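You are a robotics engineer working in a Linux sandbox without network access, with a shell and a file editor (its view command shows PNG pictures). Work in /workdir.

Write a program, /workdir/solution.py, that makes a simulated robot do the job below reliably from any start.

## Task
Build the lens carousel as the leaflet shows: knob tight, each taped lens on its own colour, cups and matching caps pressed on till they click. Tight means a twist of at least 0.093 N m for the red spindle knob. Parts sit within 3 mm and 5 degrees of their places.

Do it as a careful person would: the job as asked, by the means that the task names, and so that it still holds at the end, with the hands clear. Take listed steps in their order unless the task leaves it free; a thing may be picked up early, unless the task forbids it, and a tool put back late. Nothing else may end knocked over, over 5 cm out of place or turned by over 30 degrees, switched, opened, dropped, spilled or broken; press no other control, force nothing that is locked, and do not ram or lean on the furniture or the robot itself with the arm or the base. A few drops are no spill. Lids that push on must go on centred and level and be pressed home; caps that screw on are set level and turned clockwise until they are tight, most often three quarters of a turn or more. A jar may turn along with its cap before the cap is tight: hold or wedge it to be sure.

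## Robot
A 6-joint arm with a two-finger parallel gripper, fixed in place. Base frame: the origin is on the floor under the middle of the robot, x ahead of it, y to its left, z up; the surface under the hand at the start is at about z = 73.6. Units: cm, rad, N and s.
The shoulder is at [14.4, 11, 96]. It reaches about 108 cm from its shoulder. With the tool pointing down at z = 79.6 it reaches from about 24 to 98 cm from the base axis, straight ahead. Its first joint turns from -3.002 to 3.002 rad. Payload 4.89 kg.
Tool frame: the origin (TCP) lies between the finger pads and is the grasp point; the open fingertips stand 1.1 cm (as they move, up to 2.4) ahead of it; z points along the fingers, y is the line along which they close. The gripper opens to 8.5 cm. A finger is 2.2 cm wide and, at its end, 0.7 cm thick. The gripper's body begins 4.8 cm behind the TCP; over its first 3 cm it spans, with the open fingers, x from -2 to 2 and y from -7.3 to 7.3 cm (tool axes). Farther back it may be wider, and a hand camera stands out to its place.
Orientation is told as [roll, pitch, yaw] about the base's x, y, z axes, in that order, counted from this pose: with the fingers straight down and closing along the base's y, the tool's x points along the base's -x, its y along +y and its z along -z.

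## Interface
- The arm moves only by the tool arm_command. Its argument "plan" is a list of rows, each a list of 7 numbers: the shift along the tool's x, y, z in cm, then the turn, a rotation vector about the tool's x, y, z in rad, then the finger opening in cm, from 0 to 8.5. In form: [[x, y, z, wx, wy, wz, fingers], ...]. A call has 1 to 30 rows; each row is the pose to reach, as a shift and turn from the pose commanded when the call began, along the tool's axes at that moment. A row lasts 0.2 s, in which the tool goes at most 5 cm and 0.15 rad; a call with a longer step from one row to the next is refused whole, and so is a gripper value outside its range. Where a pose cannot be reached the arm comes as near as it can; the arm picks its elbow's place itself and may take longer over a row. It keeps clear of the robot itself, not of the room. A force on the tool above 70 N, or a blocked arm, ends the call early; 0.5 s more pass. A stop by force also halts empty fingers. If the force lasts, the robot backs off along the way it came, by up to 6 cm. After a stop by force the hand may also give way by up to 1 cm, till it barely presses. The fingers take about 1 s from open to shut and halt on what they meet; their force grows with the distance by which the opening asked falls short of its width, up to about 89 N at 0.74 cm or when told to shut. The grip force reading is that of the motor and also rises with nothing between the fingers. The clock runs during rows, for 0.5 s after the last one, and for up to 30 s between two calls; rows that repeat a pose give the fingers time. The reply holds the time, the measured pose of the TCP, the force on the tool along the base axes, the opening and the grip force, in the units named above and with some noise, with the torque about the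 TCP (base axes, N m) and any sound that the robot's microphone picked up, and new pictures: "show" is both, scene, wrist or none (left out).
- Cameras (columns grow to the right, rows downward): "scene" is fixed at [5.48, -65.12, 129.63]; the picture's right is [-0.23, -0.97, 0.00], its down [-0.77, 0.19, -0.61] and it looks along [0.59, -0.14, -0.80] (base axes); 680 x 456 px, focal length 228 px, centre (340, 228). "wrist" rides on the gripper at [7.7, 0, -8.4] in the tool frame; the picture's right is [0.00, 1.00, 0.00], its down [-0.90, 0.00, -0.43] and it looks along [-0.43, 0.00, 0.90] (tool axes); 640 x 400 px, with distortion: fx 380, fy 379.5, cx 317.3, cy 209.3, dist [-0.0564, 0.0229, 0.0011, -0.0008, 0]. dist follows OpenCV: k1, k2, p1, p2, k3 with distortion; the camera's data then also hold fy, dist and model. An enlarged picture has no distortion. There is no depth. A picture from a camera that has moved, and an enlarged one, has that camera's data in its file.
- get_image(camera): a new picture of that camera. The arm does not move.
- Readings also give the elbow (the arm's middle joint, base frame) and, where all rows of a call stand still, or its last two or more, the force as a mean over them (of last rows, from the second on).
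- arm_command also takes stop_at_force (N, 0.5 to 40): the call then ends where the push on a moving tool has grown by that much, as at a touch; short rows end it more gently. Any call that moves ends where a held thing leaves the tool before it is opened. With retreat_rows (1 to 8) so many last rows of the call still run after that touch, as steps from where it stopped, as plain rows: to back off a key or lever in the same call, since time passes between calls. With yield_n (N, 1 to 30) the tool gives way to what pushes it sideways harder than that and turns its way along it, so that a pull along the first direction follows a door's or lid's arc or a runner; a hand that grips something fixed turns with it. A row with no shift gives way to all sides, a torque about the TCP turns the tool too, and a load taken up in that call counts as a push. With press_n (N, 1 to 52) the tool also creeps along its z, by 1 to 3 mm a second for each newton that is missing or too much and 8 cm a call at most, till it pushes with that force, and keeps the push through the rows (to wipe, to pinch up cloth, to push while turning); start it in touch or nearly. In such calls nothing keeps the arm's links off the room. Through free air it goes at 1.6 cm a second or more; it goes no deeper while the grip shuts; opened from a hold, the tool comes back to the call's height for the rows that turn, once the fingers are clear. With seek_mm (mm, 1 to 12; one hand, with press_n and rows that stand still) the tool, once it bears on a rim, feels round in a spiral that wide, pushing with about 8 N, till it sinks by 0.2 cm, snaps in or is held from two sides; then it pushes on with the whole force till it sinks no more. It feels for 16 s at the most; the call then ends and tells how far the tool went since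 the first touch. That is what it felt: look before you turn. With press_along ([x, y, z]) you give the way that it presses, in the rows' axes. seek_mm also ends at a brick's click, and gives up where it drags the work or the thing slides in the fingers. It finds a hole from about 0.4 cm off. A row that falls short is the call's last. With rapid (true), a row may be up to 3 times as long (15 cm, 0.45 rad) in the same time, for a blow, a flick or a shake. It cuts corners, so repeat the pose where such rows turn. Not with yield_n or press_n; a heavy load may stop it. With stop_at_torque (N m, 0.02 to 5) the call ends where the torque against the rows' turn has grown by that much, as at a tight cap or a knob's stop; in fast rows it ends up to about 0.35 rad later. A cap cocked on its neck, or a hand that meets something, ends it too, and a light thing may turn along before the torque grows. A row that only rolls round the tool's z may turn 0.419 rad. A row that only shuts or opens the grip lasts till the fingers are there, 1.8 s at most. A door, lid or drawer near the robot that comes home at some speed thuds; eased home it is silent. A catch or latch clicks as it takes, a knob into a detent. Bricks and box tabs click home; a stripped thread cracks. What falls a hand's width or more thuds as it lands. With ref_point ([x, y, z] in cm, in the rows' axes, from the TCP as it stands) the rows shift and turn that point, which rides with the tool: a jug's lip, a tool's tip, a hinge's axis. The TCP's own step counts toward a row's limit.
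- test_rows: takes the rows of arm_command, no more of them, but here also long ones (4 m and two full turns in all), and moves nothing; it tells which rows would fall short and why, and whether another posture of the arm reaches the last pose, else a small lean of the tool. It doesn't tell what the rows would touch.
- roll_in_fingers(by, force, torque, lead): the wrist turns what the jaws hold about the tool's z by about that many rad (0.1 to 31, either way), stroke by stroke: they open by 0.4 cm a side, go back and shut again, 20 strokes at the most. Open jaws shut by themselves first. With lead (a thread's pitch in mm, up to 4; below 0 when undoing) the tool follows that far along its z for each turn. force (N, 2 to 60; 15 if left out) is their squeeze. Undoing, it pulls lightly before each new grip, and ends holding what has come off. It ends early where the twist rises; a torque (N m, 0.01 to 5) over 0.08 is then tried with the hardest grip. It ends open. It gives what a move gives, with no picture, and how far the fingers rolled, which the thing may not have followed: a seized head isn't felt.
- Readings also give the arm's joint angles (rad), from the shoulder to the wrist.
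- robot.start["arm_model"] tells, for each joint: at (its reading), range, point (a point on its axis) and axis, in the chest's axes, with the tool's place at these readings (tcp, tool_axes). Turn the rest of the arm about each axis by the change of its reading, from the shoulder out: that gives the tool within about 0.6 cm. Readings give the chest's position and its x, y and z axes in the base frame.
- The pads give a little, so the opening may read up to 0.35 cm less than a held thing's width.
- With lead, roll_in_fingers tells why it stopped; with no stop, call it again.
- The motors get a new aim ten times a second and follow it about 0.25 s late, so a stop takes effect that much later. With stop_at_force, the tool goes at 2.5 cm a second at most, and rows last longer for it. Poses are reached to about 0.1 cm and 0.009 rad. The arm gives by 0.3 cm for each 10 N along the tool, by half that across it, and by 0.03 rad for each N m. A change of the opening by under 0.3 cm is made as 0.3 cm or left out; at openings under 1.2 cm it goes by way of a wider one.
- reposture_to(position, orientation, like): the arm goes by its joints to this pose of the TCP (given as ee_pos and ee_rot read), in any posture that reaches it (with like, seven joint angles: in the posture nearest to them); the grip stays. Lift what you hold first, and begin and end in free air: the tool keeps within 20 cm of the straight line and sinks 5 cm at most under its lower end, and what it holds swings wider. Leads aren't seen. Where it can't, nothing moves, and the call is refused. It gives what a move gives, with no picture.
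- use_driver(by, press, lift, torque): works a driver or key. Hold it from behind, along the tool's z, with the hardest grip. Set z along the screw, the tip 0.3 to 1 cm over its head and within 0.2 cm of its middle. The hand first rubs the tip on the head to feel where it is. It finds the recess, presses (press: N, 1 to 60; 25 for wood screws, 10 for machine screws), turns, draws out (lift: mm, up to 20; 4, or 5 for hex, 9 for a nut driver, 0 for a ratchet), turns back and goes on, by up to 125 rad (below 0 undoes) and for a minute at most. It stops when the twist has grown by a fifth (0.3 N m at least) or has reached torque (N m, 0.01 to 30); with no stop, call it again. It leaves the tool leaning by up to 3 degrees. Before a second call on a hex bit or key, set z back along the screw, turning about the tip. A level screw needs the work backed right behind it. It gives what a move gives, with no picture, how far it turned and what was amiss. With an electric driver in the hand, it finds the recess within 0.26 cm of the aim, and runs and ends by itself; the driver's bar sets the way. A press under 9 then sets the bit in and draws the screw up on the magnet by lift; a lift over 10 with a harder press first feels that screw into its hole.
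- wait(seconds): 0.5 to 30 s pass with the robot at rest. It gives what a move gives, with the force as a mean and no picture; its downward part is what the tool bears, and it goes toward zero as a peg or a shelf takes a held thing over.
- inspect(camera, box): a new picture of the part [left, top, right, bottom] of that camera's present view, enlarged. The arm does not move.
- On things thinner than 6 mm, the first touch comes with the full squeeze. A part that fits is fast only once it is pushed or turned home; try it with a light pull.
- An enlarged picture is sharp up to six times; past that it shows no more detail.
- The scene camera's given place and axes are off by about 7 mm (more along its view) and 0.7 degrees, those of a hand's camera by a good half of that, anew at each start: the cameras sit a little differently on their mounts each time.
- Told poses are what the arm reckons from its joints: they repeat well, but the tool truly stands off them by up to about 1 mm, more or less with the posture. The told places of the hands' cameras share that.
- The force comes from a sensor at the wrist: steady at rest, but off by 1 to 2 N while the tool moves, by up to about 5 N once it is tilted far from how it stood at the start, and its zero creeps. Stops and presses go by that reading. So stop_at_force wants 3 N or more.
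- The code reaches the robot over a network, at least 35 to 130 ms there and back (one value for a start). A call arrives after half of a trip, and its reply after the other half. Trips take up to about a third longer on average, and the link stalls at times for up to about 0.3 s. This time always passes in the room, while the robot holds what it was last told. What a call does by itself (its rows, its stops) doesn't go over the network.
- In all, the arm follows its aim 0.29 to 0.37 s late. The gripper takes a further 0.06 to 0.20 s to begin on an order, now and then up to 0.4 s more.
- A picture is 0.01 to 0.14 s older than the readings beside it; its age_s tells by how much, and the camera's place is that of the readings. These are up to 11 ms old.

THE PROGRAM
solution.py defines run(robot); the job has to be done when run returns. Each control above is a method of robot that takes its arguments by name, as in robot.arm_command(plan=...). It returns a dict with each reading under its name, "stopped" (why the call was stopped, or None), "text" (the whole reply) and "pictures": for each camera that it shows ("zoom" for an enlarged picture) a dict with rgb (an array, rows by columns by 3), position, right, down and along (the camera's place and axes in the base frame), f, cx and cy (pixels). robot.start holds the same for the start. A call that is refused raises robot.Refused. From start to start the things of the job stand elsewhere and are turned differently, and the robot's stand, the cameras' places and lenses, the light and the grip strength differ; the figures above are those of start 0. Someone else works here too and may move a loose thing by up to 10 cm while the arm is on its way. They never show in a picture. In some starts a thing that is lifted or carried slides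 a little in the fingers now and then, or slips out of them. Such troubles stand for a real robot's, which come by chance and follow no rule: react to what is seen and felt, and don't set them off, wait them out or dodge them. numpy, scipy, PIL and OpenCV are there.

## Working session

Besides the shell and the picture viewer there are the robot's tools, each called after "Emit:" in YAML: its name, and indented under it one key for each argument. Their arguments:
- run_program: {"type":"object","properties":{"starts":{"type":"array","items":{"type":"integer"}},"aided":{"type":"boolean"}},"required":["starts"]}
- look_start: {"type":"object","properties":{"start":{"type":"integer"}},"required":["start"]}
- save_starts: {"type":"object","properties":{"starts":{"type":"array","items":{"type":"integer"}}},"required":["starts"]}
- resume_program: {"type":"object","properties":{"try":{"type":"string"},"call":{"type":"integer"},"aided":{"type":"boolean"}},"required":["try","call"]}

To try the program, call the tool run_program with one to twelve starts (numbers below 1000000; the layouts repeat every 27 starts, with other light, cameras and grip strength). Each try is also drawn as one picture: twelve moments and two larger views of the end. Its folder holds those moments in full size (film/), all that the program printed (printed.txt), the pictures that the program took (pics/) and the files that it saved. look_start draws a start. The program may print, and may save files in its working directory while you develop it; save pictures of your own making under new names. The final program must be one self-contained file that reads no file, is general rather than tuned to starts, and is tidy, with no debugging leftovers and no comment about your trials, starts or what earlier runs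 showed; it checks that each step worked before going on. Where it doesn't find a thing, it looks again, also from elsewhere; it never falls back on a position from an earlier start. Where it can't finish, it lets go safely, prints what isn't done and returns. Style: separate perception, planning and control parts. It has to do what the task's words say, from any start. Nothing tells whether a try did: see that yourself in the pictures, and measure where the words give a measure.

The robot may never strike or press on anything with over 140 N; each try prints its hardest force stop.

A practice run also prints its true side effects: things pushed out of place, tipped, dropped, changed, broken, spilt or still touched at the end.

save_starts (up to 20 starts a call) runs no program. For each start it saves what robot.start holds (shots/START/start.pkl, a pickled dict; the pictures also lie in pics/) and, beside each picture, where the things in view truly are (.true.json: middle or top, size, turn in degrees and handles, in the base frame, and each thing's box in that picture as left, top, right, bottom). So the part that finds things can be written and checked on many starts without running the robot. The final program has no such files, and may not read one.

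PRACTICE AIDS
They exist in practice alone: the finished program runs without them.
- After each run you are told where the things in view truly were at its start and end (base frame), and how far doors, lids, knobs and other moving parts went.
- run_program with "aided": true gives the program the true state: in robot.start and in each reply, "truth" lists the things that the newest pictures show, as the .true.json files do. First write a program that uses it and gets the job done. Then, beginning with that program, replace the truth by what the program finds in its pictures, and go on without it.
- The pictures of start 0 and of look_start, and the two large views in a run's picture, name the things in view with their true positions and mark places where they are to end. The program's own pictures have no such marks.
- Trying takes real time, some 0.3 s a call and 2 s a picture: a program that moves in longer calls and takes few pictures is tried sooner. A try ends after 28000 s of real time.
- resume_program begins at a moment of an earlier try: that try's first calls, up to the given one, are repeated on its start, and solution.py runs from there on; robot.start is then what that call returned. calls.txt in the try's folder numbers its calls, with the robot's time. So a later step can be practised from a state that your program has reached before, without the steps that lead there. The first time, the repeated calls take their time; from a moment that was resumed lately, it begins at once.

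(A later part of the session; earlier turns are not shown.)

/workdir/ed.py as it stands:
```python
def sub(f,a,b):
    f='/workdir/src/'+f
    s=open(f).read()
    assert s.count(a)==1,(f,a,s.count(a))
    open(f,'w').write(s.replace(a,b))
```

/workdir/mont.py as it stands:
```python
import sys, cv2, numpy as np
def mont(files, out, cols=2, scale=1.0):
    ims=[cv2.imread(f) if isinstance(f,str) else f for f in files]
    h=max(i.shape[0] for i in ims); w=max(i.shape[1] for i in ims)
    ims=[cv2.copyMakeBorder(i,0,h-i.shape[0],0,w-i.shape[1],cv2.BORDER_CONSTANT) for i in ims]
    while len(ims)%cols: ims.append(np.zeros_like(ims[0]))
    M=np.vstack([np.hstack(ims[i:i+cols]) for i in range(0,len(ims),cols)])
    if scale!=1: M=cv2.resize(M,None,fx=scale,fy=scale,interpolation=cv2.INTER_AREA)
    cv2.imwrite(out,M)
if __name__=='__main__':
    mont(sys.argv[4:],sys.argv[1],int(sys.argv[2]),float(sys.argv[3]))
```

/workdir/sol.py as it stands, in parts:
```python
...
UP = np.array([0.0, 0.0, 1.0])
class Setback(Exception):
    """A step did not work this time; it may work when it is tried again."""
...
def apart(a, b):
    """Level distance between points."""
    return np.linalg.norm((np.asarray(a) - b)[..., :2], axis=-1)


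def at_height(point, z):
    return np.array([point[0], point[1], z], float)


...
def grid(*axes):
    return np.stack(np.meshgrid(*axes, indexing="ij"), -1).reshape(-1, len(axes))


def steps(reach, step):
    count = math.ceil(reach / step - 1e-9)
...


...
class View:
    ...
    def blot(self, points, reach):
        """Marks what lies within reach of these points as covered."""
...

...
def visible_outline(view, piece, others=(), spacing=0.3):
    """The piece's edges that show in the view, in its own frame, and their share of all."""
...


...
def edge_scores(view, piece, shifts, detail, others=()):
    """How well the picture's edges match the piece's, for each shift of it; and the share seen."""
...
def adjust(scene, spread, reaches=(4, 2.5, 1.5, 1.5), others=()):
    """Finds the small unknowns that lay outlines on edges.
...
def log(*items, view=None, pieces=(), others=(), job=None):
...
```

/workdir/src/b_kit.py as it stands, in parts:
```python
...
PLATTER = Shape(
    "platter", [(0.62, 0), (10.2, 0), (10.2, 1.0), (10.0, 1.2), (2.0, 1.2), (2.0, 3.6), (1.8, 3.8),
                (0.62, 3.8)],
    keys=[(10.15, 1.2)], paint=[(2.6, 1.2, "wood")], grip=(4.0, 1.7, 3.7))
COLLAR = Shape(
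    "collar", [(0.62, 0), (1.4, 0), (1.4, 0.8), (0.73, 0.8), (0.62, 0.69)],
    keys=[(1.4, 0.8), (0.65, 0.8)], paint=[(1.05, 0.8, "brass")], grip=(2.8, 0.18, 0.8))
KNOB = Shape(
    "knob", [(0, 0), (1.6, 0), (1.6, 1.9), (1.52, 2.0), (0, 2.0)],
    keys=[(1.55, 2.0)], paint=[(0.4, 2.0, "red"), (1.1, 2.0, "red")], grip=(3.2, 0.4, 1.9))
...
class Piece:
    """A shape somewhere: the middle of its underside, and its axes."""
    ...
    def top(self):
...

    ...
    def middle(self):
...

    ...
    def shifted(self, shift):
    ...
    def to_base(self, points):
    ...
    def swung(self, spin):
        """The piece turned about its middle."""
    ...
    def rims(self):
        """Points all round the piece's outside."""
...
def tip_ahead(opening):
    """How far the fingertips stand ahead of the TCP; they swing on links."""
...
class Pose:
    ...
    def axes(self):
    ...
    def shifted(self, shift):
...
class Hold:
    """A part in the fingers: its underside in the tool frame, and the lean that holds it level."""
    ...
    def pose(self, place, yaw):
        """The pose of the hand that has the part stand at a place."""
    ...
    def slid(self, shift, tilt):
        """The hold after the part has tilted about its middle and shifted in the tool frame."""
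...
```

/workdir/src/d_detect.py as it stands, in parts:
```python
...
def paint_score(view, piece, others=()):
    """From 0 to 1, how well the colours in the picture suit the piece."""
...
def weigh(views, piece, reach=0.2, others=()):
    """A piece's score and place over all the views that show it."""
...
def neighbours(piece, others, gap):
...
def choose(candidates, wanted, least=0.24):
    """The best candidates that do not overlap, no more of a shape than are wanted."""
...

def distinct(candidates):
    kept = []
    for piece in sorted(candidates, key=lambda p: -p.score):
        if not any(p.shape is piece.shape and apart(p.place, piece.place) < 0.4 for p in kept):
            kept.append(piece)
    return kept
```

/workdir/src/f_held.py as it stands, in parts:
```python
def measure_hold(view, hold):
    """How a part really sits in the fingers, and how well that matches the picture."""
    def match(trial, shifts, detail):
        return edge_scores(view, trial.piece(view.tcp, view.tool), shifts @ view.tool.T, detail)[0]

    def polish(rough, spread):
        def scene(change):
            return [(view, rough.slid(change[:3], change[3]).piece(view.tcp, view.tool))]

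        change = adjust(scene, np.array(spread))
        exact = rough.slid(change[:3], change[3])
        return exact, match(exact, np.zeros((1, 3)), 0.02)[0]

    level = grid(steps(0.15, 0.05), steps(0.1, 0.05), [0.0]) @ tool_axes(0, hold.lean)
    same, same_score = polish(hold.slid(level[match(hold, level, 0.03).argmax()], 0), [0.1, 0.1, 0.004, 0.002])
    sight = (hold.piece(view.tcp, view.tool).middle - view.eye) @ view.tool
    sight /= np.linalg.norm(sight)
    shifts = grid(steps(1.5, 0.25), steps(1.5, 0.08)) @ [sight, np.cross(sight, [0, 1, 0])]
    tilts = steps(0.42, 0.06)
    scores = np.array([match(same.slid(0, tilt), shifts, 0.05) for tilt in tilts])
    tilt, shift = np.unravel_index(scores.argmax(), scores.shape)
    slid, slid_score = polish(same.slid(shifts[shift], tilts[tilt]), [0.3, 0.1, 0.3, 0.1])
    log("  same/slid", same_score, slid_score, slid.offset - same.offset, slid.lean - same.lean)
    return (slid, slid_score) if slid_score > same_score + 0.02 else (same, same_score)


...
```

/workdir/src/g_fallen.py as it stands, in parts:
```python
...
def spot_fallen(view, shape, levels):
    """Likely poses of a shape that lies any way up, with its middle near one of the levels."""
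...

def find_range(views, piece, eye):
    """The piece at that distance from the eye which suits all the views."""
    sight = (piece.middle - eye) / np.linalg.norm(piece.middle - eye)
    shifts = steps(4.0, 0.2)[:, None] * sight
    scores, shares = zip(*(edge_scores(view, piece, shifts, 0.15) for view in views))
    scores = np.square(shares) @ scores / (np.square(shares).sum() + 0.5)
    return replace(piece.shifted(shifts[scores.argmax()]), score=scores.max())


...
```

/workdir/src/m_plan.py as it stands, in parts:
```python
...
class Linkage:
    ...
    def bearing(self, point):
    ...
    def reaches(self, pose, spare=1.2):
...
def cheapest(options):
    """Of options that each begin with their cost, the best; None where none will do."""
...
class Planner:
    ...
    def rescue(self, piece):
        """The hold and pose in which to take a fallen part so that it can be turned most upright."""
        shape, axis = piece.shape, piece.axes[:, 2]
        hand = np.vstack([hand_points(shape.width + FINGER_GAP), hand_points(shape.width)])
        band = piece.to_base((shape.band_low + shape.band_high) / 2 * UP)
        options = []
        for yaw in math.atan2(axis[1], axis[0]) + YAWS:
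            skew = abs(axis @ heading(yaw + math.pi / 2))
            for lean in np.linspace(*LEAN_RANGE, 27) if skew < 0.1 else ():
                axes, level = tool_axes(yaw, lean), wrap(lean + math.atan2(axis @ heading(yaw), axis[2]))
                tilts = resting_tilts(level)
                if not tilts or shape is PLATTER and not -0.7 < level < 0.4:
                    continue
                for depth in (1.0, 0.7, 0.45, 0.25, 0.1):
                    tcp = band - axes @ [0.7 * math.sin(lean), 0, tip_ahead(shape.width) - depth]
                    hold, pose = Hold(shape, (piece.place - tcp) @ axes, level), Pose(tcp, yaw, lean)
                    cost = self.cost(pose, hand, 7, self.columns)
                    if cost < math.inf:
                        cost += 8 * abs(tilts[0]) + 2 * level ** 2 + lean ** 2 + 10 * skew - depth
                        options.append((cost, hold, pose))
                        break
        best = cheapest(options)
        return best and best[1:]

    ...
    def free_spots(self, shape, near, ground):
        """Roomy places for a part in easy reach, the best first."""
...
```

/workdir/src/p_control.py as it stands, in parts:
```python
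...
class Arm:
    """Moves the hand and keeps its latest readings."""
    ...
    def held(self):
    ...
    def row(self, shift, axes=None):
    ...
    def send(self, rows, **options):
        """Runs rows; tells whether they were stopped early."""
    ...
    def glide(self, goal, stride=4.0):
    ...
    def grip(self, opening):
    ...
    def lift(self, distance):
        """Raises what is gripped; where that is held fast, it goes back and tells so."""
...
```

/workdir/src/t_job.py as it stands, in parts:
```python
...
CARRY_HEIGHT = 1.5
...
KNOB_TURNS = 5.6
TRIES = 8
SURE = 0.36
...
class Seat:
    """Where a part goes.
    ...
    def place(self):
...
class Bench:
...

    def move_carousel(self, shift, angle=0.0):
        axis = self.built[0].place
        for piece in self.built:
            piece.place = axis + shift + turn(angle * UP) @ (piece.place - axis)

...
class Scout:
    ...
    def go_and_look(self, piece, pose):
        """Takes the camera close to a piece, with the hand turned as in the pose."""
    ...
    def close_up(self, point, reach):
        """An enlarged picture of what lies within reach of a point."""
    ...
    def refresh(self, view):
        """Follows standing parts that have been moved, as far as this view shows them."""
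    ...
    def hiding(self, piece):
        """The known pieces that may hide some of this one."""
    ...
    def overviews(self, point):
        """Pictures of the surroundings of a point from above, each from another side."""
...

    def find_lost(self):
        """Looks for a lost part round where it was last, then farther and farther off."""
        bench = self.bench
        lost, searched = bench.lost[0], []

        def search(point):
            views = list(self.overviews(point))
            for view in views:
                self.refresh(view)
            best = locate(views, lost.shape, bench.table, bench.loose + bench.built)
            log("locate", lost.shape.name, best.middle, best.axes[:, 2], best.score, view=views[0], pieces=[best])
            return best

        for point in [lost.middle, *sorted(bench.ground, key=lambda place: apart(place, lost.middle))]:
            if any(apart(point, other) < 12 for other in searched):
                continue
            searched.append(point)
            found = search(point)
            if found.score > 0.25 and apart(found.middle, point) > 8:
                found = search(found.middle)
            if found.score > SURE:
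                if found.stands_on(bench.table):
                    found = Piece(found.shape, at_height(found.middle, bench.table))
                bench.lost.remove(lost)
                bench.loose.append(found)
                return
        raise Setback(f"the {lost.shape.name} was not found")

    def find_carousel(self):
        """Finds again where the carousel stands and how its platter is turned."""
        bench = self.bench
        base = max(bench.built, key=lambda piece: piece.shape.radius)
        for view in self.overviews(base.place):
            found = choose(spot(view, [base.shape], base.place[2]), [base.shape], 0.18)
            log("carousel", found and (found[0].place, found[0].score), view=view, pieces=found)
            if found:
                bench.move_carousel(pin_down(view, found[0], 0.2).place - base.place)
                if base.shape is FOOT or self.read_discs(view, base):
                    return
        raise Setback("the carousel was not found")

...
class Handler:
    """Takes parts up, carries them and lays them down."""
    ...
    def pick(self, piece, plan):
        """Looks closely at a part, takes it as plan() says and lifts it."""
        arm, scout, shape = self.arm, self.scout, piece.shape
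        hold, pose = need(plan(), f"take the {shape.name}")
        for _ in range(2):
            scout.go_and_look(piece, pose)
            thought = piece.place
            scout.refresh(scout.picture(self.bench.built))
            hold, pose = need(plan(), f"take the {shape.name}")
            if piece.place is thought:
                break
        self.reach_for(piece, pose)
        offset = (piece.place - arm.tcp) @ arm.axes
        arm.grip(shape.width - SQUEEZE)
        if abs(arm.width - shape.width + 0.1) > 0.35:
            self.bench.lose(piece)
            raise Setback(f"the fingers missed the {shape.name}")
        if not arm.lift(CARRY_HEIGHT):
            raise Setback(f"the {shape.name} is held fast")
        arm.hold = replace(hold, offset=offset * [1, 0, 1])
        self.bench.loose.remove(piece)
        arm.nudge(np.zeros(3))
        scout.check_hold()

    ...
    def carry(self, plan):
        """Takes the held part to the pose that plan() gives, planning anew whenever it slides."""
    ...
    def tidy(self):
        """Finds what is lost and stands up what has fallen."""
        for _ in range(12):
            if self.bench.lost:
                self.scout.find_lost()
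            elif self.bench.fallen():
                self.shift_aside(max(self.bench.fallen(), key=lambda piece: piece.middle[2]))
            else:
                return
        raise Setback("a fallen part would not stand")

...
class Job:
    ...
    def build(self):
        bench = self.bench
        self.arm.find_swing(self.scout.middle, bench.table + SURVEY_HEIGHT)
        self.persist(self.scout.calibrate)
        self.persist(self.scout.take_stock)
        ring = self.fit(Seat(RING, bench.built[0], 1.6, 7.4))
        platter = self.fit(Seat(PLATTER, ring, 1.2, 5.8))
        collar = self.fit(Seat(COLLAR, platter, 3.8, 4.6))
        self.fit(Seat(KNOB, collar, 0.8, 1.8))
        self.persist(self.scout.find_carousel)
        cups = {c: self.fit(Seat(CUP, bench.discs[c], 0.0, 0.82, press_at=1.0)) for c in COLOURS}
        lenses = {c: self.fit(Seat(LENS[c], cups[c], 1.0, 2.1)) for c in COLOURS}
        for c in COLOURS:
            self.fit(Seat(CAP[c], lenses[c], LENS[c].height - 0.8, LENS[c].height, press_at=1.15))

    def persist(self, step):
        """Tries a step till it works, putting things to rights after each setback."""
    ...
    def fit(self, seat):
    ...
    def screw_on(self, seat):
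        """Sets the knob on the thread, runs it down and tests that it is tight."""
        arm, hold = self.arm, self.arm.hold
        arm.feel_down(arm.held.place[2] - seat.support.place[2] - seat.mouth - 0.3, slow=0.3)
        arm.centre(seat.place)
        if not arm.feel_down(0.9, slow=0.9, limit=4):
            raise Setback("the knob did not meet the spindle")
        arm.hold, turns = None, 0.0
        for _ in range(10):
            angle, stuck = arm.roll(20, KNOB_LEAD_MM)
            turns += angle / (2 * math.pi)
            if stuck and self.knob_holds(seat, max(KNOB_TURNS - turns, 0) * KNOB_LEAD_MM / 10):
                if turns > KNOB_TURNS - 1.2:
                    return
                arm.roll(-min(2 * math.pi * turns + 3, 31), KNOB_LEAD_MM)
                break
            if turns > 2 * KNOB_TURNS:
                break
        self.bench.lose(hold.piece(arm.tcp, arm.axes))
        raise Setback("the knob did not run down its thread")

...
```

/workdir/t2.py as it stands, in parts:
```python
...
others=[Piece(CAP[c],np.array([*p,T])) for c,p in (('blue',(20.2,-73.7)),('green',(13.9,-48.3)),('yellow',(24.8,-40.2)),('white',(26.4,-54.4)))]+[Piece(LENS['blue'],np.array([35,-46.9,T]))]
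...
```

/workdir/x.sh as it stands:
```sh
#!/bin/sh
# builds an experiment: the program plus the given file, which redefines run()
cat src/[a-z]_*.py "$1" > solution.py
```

View /workdir/tmp/m.png

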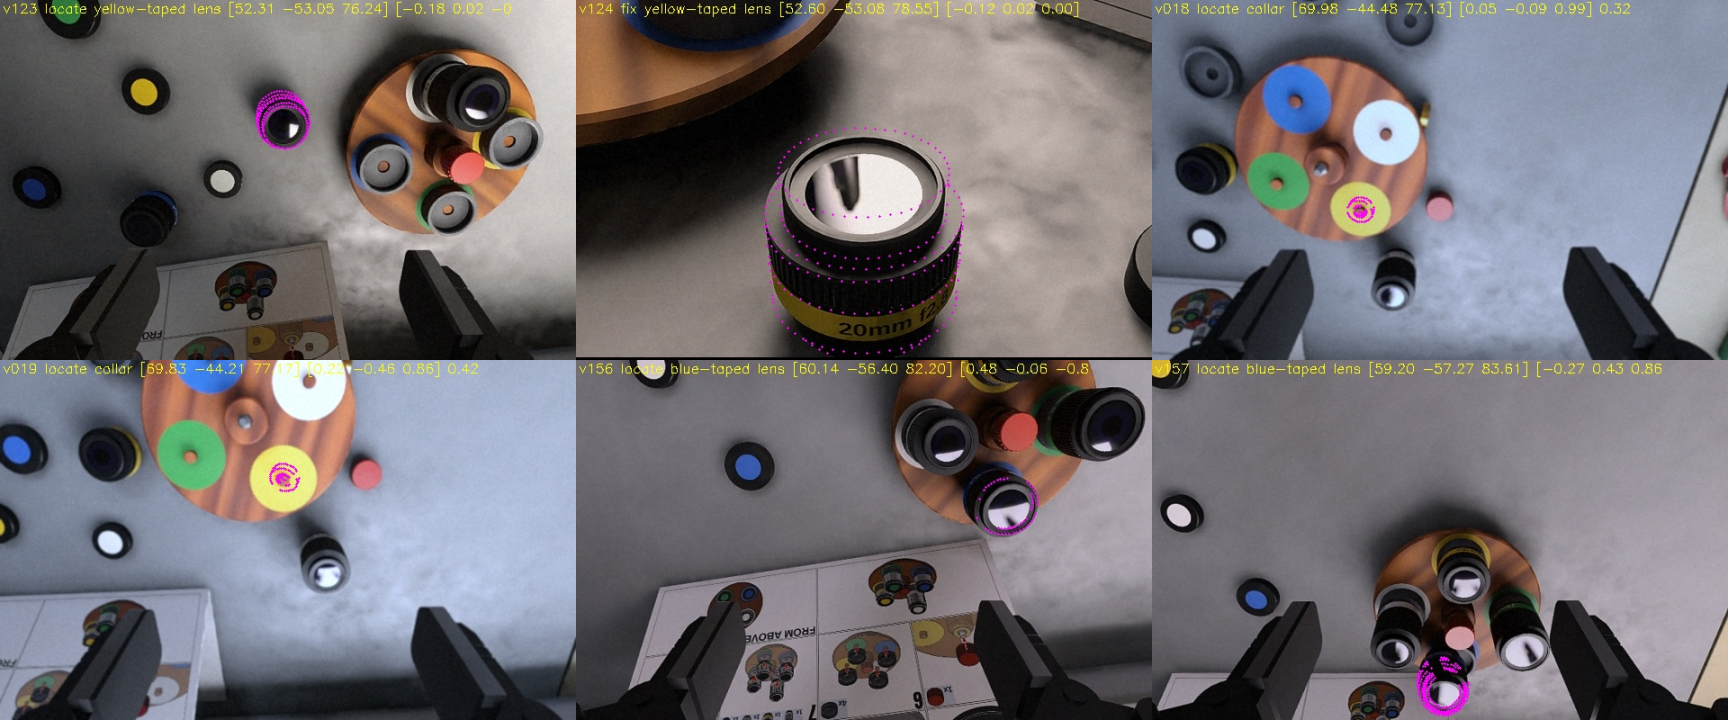

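```bash
cd /workdir && grep -v "same/slid" runs/026_start15/log.txt | cut -c1-130 | grep -A200 "INJECT blue-t" | grep -v "^fix cup\|^carry\|^hold\|^shift\|PRINT"| head -26; for r in 11 13 19; do grep -v "same/slid" runs/026_start$r/log.txt | cut -c1-130 | grep -B3 -A1 "\(cup\|collar\|blue-taped lens\) \(is not where\|was not seen\)"; done;  grep -B2 -A4 "hold.*\(-0.46\|1.51\)\]" runs/025*/log.txt | cut -c1-150
```

```text
INJECT blue-taped lens [45.74 -65.49 75.58]
locate blue-taped lens [46.34 -65.18 77.21] [0.05 -0.01 -1.00] 0.39 @v107
fix blue-taped lens [45.98 -65.52 80.11] [-0.23 -0.36 0.00] 0.19 0.54 @v108
locate blue-taped lens [46.34 -65.17 77.22] [0.04 -0.00 -1.00] 0.39 @v109
fix blue-taped lens [46.36 -65.10 80.11] [0.14 0.07 0.00] 0.23 0.55 @v110
locate blue-taped lens [46.32 -65.18 77.22] [0.04 -0.00 -1.00] 0.39 @v111
fix blue-taped lens [46.07 -65.33 80.12] [-0.12 -0.17 0.00] 0.35 0.55 @v112
fix blue-taped lens [46.22 -65.16 80.12] [0.15 0.16 0.00] 0.44 0.54 @v113
grasp [46.92 -65.22 77.37] 0.05 -0.98 [2.15 -0.96 -0.73] False
INJECT blue-taped lens [44.81 -64.44 82.06]
locate blue-taped lens [48.69 -62.81 77.28] [0.04 -0.01 -1.00] 0.39 @v115
fix blue-taped lens [48.17 -62.98 80.18] [-0.40 -0.19 0.00] 0.26 0.28 @v116
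locate blue-taped lens [48.68 -62.82 77.21] [0.05 -0.01 -1.00] 0.40 @v117
fix blue-taped lens [48.48 -63.25 80.11] [-0.07 -0.45 0.00] 0.19 0.55 @v118
locate blue-taped lens [48.73 -62.85 77.19] [0.05 -0.02 -1.00] 0.39 @v119
fix blue-taped lens [48.26 -62.58 80.08] [-0.31 0.21 0.00] 0.23 0.22 @v120
locate blue-taped lens [48.69 -62.81 77.23] [0.04 -0.01 -1.00] 0.40 @v121
fix blue-taped lens [48.53 -62.82 80.12] [-0.04 -0.05 0.00] 0.35 0.54 @v122
fix blue-taped lens [48.64 -62.78 80.12] [0.11 0.04 0.00] 0.53 0.45 @v123
grasp [49.22 -62.84 77.33] -0.02 -0.82 [3.32 -0.96 -0.75] False
locate blue-taped lens [46.47 -57.22 76.59] [0.81 -0.59 0.02] 0.49 @v127
fix blue-taped lens [44.10 -55.49 76.53] [-0.03 0.01 0.00] 0.49 1.00 @v128
fix blue-taped lens [44.14 -55.49 76.53] [0.04 0.00 0.00] 0.44 1.00 @v129
grasp [47.51 -57.94 77.73] -0.63 -0.75 [2.96 -1.05 -0.31] False
fix blue-taped lens [46.78 -54.88 73.99] [-0.02 0.00 0.00] 0.60 0.94 @v133
fix blue-taped lens [46.77 -54.89 73.99] [-0.01 -0.01 0.00] 0.61 0.90 @v134
fix blue disc [76.18 -30.24 78.86] [-0.05 0.06 0.00] 0.79 1.00 @v074
fix cup [56.43 -60.03 74.86] [-0.01 0.02 0.00] 0.62 1.00 @v075
fix cup [56.83 -60.61 74.86] [0.40 -0.58 0.00] 0.03 1.00 @v076
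PRINT Trying again: the cup is not where it was.
locate cup [50.27 -59.99 75.91] [0.00 0.00 1.00] 0.61 @v077
locate blue-taped lens [54.36 -35.50 77.04] [-0.03 -0.05 -1.00] 0.42 @v092
shift aside blue-taped lens
fix blue-taped lens [54.28 -35.62 79.94] [-0.15 -0.26 0.00] 0.30 0.24 @v093
PRINT Trying again: the blue-taped lens is not where it was.
locate blue-taped lens [54.45 -35.52 76.96] [0.05 -0.03 -1.00] 0.42 @v094
fix platter [67.09 -44.09 76.17] [-0.00 0.01 0.00] 0.68 1.00 @v023
fix collar [61.45 -7.08 73.37] [0.06 0.02 0.00] 0.67 1.00 @v024
fix collar [60.88 -6.78 73.37] [-0.56 0.30 0.00] 0.02 0.01 @v025
PRINT Trying again: the collar is not where it was.
locate collar [58.20 -15.55 73.77] [0.00 0.00 1.00] 0.65 @v026
--
fix platter [67.06 -44.12 76.17] [-0.00 -0.02 0.00] 0.74 1.00 @v038
fix collar [67.75 -32.70 73.37] [-0.00 -0.00 0.00] 0.64 1.00 @v039
fix collar [67.11 -33.34 73.37] [-0.64 -0.64 0.00] 0.00 0.60 @v040
PRINT Trying again: the collar is not where it was.
locate collar [67.80 -32.71 73.77] [0.00 0.00 1.00] 0.65 @v041
--
discs 0.89 0.18 @v051
fix collar [66.42 -43.76 79.97] [-0.65 0.38 0.00] 0.23 0.54 @v052
fix collar [66.33 -43.42 79.97] [-0.73 0.72 0.00] 0.20 0.48 @v053
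PRINT Trying again: the collar was not seen in its place.
locate collar [67.45 -38.46 77.95] [0.02 -0.00 1.00] 0.54 @v054
runs/025_start4/log.txt-hold [0.04 -0.04 0.01] 0.00 0.81 5.59 @v124
runs/025_start4/log.txt-  same/slid 0.30 0.71 [0.22 0.04 -0.46] -0.01
runs/025_start4/log.txt:hold [-0.05 0.02 -0.46] -0.01 0.71 5.59 @v125
runs/025_start4/log.txt-carry [65.03 -49.79 88.28] -0.86 -0.00 [13.53 -0.87 -0.02]
runs/025_start4/log.txt-  same/slid 0.75 0.75 [0.03 0.00 -0.03] 0.00
runs/025_start4/log.txt-hold [-0.04 -0.03 -0.01] -0.01 0.75 5.59 @v126
runs/025_start4/log.txt-seat green-taped lens [0.00 -0.08 0.00] 0.62 0.39 @v127
--
runs/025_start6/log.txt-carry [74.89 -51.81 84.88] -1.74 0.00 [5.46 -0.80 0.94]
runs/025_start6/log.txt-  same/slid 0.11 0.58 [0.01 0.06 1.51] 0.01
runs/025_start6/log.txt:hold [0.19 0.00 1.51] 0.01 0.58 5.25 @v091
runs/025_start6/log.txt-carry [74.93 -51.94 86.40] -1.43 0.01 [5.25 -0.80 0.63]
runs/025_start6/log.txt-  same/slid 0.61 0.59 [0.04 0.00 -0.02] 0.00
runs/025_start6/log.txt-hold [-0.05 0.03 -0.01] -0.00 0.61 5.25 @v092
runs/025_start6/log.txt-seat cup [0.00 0.08 0.00] 0.59 0.34 @v093
```

```bash
cd /workdir && grep -A22 "@v041" runs/026_start19/log.txt | cut -c1-150; python3 mont.py tmp/m.png 4 0.7 runs/026_start19/v04[3-9].jpg runs/026_start15/v108.jpg
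```

```text
locate collar [67.80 -32.71 73.77] [0.00 0.00 1.00] 0.65 @v041
fix platter [67.08 -44.12 76.17] [0.02 0.00 0.00] 0.73 1.00 @v042
fix collar [67.76 -32.70 73.37] [-0.04 0.01 0.00] 0.72 1.00 @v043
fix collar [67.75 -32.68 73.37] [-0.01 0.02 0.00] 0.62 1.00 @v044
grasp [67.77 -32.73 75.99] -1.59 0 [22.91 -0.68 0.91] False
  same/slid 0.46 0.49 [-0.03 -0.00 0.09] 0.03
hold [-0.07 -0.01 0.09] 0.03 0.49 2.72 @v045
carry [67.11 -44.02 85.68] -1.73 0.03 [16.47 -0.79 0.93]
  same/slid 0.08 0.35 [0.05 0.01 0.07] 0.50
hold [0.06 0.07 0.07] 0.50 0.35 2.67 @v046
carry [67.23 -42.76 85.39] -1.73 0.53 [21.96 -0.64 1.02]
  same/slid 0.39 0.44 [-0.04 0.04 1.06] 0.42
hold [0.00 0.07 1.03] 0.42 0.44 2.67 @v047
carry [67.42 -41.07 85.24] -1.73 0.95 [23.98 -0.52 0.99]
  same/slid 0.52 0.47 [-1.37 0.01 0.57] 0.04
hold [-0.10 0.15 0.12] 0.00 0.52 2.67 @v048
down [0.06 0.13 -0.05] [-0.06 1.45 0.50] False
fix collar [67.35 -43.35 79.97] [0.27 0.77 0.00] 0.13 0.50 @v049
carousel [[67.06 -44.19 76.17] 0.61] @v050
discs 0.89 0.18 @v051
fix collar [66.42 -43.76 79.97] [-0.65 0.38 0.00] 0.23 0.54 @v052
fix collar [66.33 -43.42 79.97] [-0.73 0.72 0.00] 0.20 0.48 @v053
PRINT Trying again: the collar was not seen in its place.
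```

View /workdir/tmp/m.png

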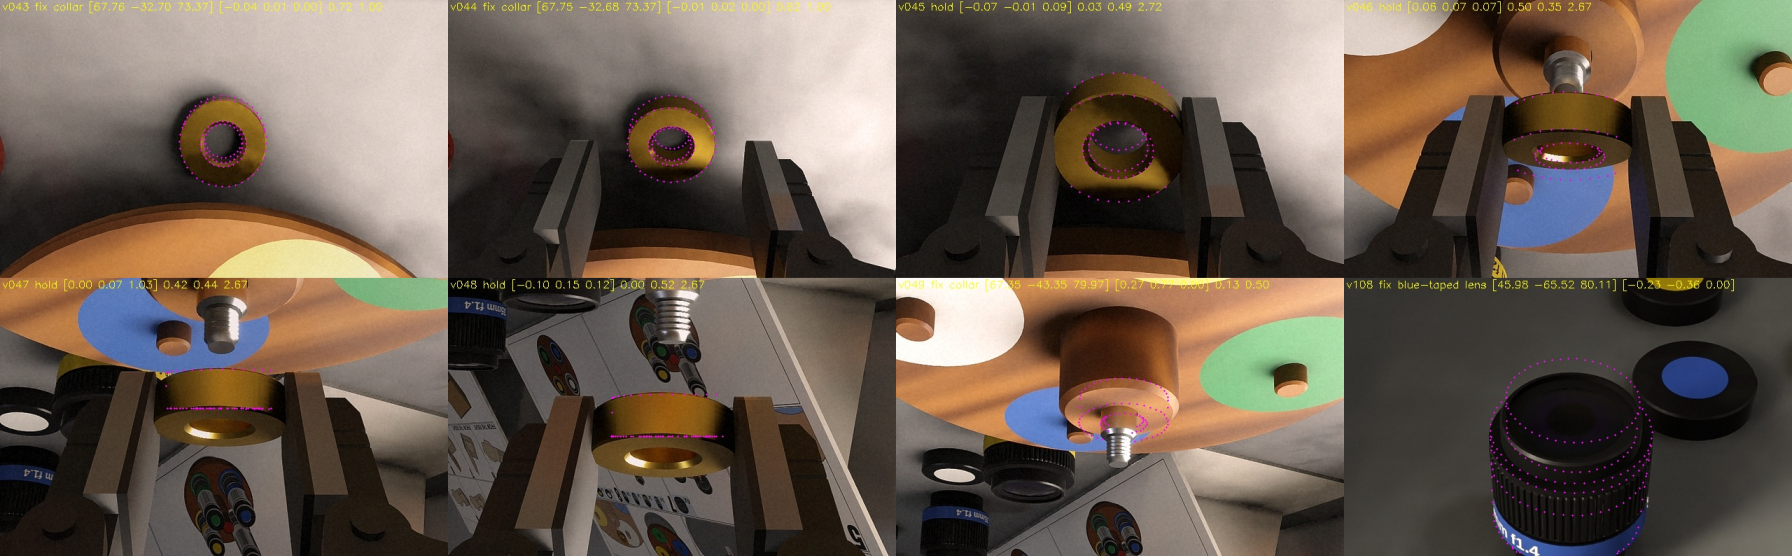

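```bash
cd /workdir && python3 - <<'E'
from ed import sub
G='g_fallen.py'
s=open('src/'+G).read()
i=s.index('def find_range(')
s=s[:i]+'''def shift_to_fit(views, piece, shifts, detail, others=()):
    """The piece at that one of the shifts which suits all the views best."""
    scores, shares = zip(*(edge_scores(view, piece, shifts, detail, others) for view in views))
    scores = np.square(shares) @ scores / (np.square(shares).sum() + 0.2)
    return replace(piece.shifted(shifts[scores.argmax()]), score=scores.max())


def settle(views, piece, others):
    """The piece shifted and tilted a little to suit all the views."""
    def scene(change):
        return [(view, piece.swung(piece.axes[:, :2] @ change[3:]).shifted(change[:3]))
                for view in views]

    return scene(adjust(scene, np.array([0.4, 0.4, 0.8, 0.15, 0.15]), (3.5, 2.5, 1.5), others))[0][1]


def may_rest(piece, table, others):
    """Whether a piece lies on the table or could lie on one of the others."""
    lowest = piece.rims()[:, 2].min()
    props = [other.rims()[:, 2].max() for other in neighbours(piece, others, 1.0)]
    return table - 0.6 < lowest < max(props, default=table) + 0.6


def guess_poses(views, shape, table, others):
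    """Likely poses of a part that may have fallen anywhere, upright ones first; the others are known."""
    for view, other in itertools.product(views, others):
        view.blot(other.to_base(visible_outline(view, other, spacing=0.12)[0]), 0.15)
    standing = distinct([piece for view in views for piece in spot(view, [shape], table)])
    yield from choose([weigh(views, piece) for piece in standing], [shape], 0.3)
    guesses = []
    for view in views:
        tops = [other.top[2] for other in others if apart(other.place, view.eye) < 25]
        rough = []
        for piece in spot_fallen(view, shape, np.arange(table + 1.5, max(tops + [table + 2]) + 1, 3.0)):
            sight = (piece.middle - view.eye) / np.linalg.norm(piece.middle - view.eye)
            rough.append(shift_to_fit(views, piece, steps(4.0, 0.2)[:, None] * sight, 0.15))
            rough[-1].score *= 0.25 + 0.75 * paint_score(view, rough[-1])
        for piece in best_first(rough)[:8]:
            near = neighbours(piece, others, 5)
            guesses.append(weigh(views, settle(views, piece, near), 0.0, near))
    yield from distinct([piece for piece in guesses if piece.score > 0.2 and may_rest(piece, table, others)], 1.0)[:3]


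def scrutinise(views, guess, table, others):
    """The pose near a guess, either way up, that suits close-ups from several sides best."""
    def scored(piece):
        paint = np.mean([paint_score(view, piece, others) for view in views])
        return replace(piece, score=shift_to_fit(views, piece, np.zeros((1, 3)), 0.04, others).score * (0.7 + 0.3 * paint))

    shifts, finds = grid(*3 * [steps(0.6, 0.15)]), []
    for piece in (guess, guess.swung(math.pi * guess.axes[:, 0])):
        tilted = [piece.swung(piece.axes[:, :2] @ tilt) for tilt in grid(*2 * [steps(0.2, 0.1)])]
        piece = best_first(shift_to_fit(views, piece, shifts, 0.09, others) for piece in tilted)[0]
        finds.append(scored(settle(views, piece, others)))
    upright = Piece(guess.shape, at_height(guess.middle, table))
    upright = scored(shift_to_fit(views, upright, grid(*2 * [steps(0.7, 0.05)], [0.0]), 0.04, others))
    best = best_first(finds)[0]
    log("  scrutinise", upright.score, [(f.score, f.axes[2, 2]) for f in finds])
    return upright if upright.score > best.score - 0.04 else best


'''
open('src/'+G,'w').write(s)
D='d_detect.py'
sub(D,'''def distinct(candidates):
    kept = []
    for piece in sorted(candidates, key=lambda p: -p.score):
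        if not any(p.shape is piece.shape and apart(p.place, piece.place) < 0.4 for p in kept):
''','''def best_first(pieces):
    return sorted(pieces, key=lambda piece: -piece.score)


def distinct(candidates, gap=0.4):
    kept = []
    for piece in best_first(candidates):
        if not any(p.shape is piece.shape and apart(p.middle, piece.middle) < gap for p in kept):
''')
J='t_job.py'
s=open('src/'+J).read()
i=s.index('    def find_lost(self):'); j=s.index('    def find_carousel(self):')
s=s[:i]+'''    def search(self, lost):
        """Guesses for a lost part: round where it was last, then farther and farther off."""
        bench, searched = self.bench, []
        for point in [lost.middle, *sorted(bench.ground, key=lambda place: apart(place, lost.middle))]:
            if all(apart(point, other) > 12 for other in searched):
                searched.append(point)
                views = list(self.overviews(point))
                for view in views:
                    self.refresh(view)
                yield from guess_poses(views, lost.shape, bench.table, bench.loose + bench.built)

    def look_round(self, piece):
        """Close-ups of a piece from three sides."""
        views = []
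        for twist in (2.0, 0, -2.0):
            self.go_and_look(piece, Pose(piece.middle, self.linkage.bearing(piece.middle) + twist, 0.15))
            views.append(self.close_up(piece.middle, max(piece.shape.radius, piece.shape.height / 2) + 2.2))
        return views

    def find_lost(self):
        bench, dismissed = self.bench, []
        for guess in self.search(bench.lost[0]):
            if not self.linkage.reaches(Pose(guess.middle, self.linkage.bearing(guess.middle), 0.5)):
                continue
            if sum(apart(guess.middle, other.middle) < 1 for other in dismissed) > 1:
                continue
            views = self.look_round(guess)
            found = scrutinise(views, guess, bench.table, self.hiding(guess))
            log("locate", found.shape.name, guess.score, found.middle, found.axes[:, 2], found.score, view=views[1], pieces=[found])
            if found.score > SURE:
                bench.lost.pop(0)
                bench.loose.append(found)
                return
            dismissed.append(guess)
        raise Setback(f"the {bench.lost[0].shape.name} was not found")

'''+s[j:]
open('src/'+J,'w').write(s)
sub(J,'''            if self.bench.lost:
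                self.scout.find_lost()
''','''            if self.bench.lost:
                if self.bench.discs and neighbours(self.bench.lost[0], self.bench.built, 2):
                    self.scout.find_carousel()
                self.scout.find_lost()
''')
sub(J,'''        collar = self.fit(Seat(COLLAR''','''        self.persist(self.scout.find_carousel)
        collar = self.fit(Seat(COLLAR''')
sub(J,'''    def move_carousel(self, shift, angle=0.0):''','''    def way_out(self, piece):
        """The shift that takes a piece out from under the fitted platter, if it is under it."""
        for platter in self.built:
            depth = PLATTER.radius + 0.7 - apart(piece.rims(), platter.place).min()
            if platter.shape is PLATTER and piece.middle[2] < platter.place[2] and depth > 0:
                return depth * at_height(piece.middle - platter.place, 0) / apart(piece.middle, platter.place)
        return None

    def move_carousel(self, shift, angle=0.0):''')
sub(J,'''        if not arm.lift(CARRY_HEIGHT):
''','''        if (shift := self.bench.way_out(piece)) is not None:
            arm.glide(arm.pose.shifted(shift + 0.1 * UP), 0.4)
        if not arm.lift(CARRY_HEIGHT):
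''')
sub(J,'''        arm, hold = self.arm, self.arm.hold
''','''        arm, hold = self.arm, self.arm.hold
        if abs(hold.lean) > 0.05 or abs(hold.offset[0]) > 0.2:
            raise Setback("the knob sits askew in the fingers")
''')
sub(J,"TRIES = 8","TRIES = 10")
sub('f_held.py','''    return (slid, slid_score) if slid_score > same_score + 0.02 else (same, same_score)''',
'''    doubt = 0.02 + 0.1 * np.linalg.norm(slid.offset - same.offset) + 0.25 * abs(slid.lean - same.lean)
    return (slid, slid_score) if slid_score > same_score + doubt else (same, same_score)''')
sub('m_plan.py','''                for depth in (1.0, 0.7, 0.45, 0.25, 0.1):
                    tcp = band - axes @ [0.7 * math.sin(lean), 0, tip_ahead(shape.width) - depth]
''','''                for side, depth in itertools.product((0.7 * math.sin(lean), 0.75, -0.75), (1.0, 0.7, 0.45, 0.25, 0.1)):
                    tcp = band - axes @ [side, 0, tip_ahead(shape.width) - depth]
''')
E
cat > e2.py <<'E'


# fault injection for practice: the fingers open on the way now and then
_follow = Arm.follow
_rng = [None]
_armed = [False]
_pick = Handler.pick
_done = Counter()


def _pick2(self, piece, plan):
    if _rng[0] is None:
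        _rng[0] = np.random.default_rng(int(self.scout.first_view.rgb.sum()) + 2)
    _pick(self, piece, plan)
    _armed[0] = _rng[0].random() < 0.45 and not _done[piece.shape]
    if piece.shape is KNOB and not _done[KNOB]:
        _done[KNOB] += 1
        _armed[0] = False
        arm, planner = self.arm, self.planner()
        spot = planner.free_spots(KNOB, arm.tcp, self.bench.ground)[0]
        self.carry(lambda: Pose(spot + 4.5 * UP, self.linkage.bearing(spot) + 2.4, -0.95))
        held, arm.hold = arm.held, None
        arm.grip(5)
        arm.dropped = held
        raise Setback("INJECTED tumble of knob")


def _follow2(self, poses):
    poses = list(poses)
    if self.hold and _armed[0] and len(poses) > 6 and (_rng[0].random() < 0.4 or poses[-1].tcp[2] > poses[0].tcp[2] + 3):
        _armed[0] = False
        _done[self.hold.shape] += 1
        k = int(_rng[0].integers(len(poses) // 3, len(poses) - 1))
        _follow(self, poses[:k] + [poses[k - 1]])
        log("INJECT", self.hold.shape.name, self.held.place)
        held, self.hold = self.held, None
        self.opening = min(self.width + 1.0, 8.5)
        self.send([self.row(p.tcp - self.tcp, p.axes) for p in poses[k:k + 1]])
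        self.dropped = held
        raise Setback("INJ " + held.shape.name[:8])
    _follow(self, poses)


def print(*a):
    import builtins
    if "Trying" not in a[0]:
        builtins.print(*a)
    log("PRINT", *a)


Handler.pick = _pick2
Arm.follow = _follow2
E
sh x.sh e2.py; python3 -c "import solution"; cat t2.py | head -30
```

```text
from rv import *
from mont import mont
import time
run='016_start4'; T=mount(run)[1]
V=[view(run,n+'_wrist',6.3) for n in ('546','570','566')]
others=[Piece(CAP[c],np.array([*p,T])) for c,p in (('blue',(20.2,-73.7)),('green',(13.9,-48.3)),('yellow',(24.8,-40.2)),('white',(26.4,-54.4)))]+[Piece(LENS['blue'],np.array([35,-46.9,T]))]
for sh in (LENS['green'],LENS['blue'],LENS['yellow'],CUP,CAP['green'],COLLAR,KNOB,RING,PLATTER):
    t=time.time(); p=locate(V,sh,T,others)
    print(sh.name,round(p.score,2),p.middle.round(2),p.axes[:,2].round(2),round(time.time()-t,1))
    if sh is LENS['green']: mont([draw(v,[p]) for v in V[:2]],'tmp/a.png',2)
```

```bash
cd /workdir && python3 - <<'E'
from ed import sub
sub('m_plan.py','''                for side, depth in itertools.product((0.7 * math.sin(lean), 0.75, -0.75), (1.0, 0.7, 0.45, 0.25, 0.1)):
                    tcp = band - axes @ [side, 0, tip_ahead(shape.width) - depth]
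                    hold, pose = Hold(shape, (piece.place - tcp) @ axes, level), Pose(tcp, yaw, lean)
                    cost = self.cost(pose, hand, 7, self.columns)
                    if cost < math.inf:
                        cost += 8 * abs(tilts[0]) + 2 * level ** 2 + lean ** 2 + 10 * skew - depth
                        options.append((cost, hold, pose))
                        break
        best = cheapest(options)
        return best and best[1:]
''','''                for side, depth in grid([0.7 * math.sin(lean), 0.75, -0.75], [1.0, 0.7, 0.45, 0.25, 0.1]):
                    tcp = band - axes @ [side, 0, tip_ahead(shape.width) - depth]
                    penalty = (8 * abs(tilts[0]) + 2 * level ** 2 + lean ** 2 + 10 * skew - depth
                               + abs(side - 0.7 * math.sin(lean)))
                    options.append((penalty, Hold(shape, (piece.place - tcp) @ axes, level), Pose(tcp, yaw, lean)))
        best = math.inf, None
        for penalty, hold, pose in sorted(options, key=lambda option: option[0]):
            if penalty < best[0] and (cost := penalty + self.cost(pose, hand, 7, self.columns)) < best[0]:
                best = cost, (hold, pose)
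        return best[1]
''')
E
sh x.sh e2.py; python3 -c "import solution"
```

```text
(no output)
```

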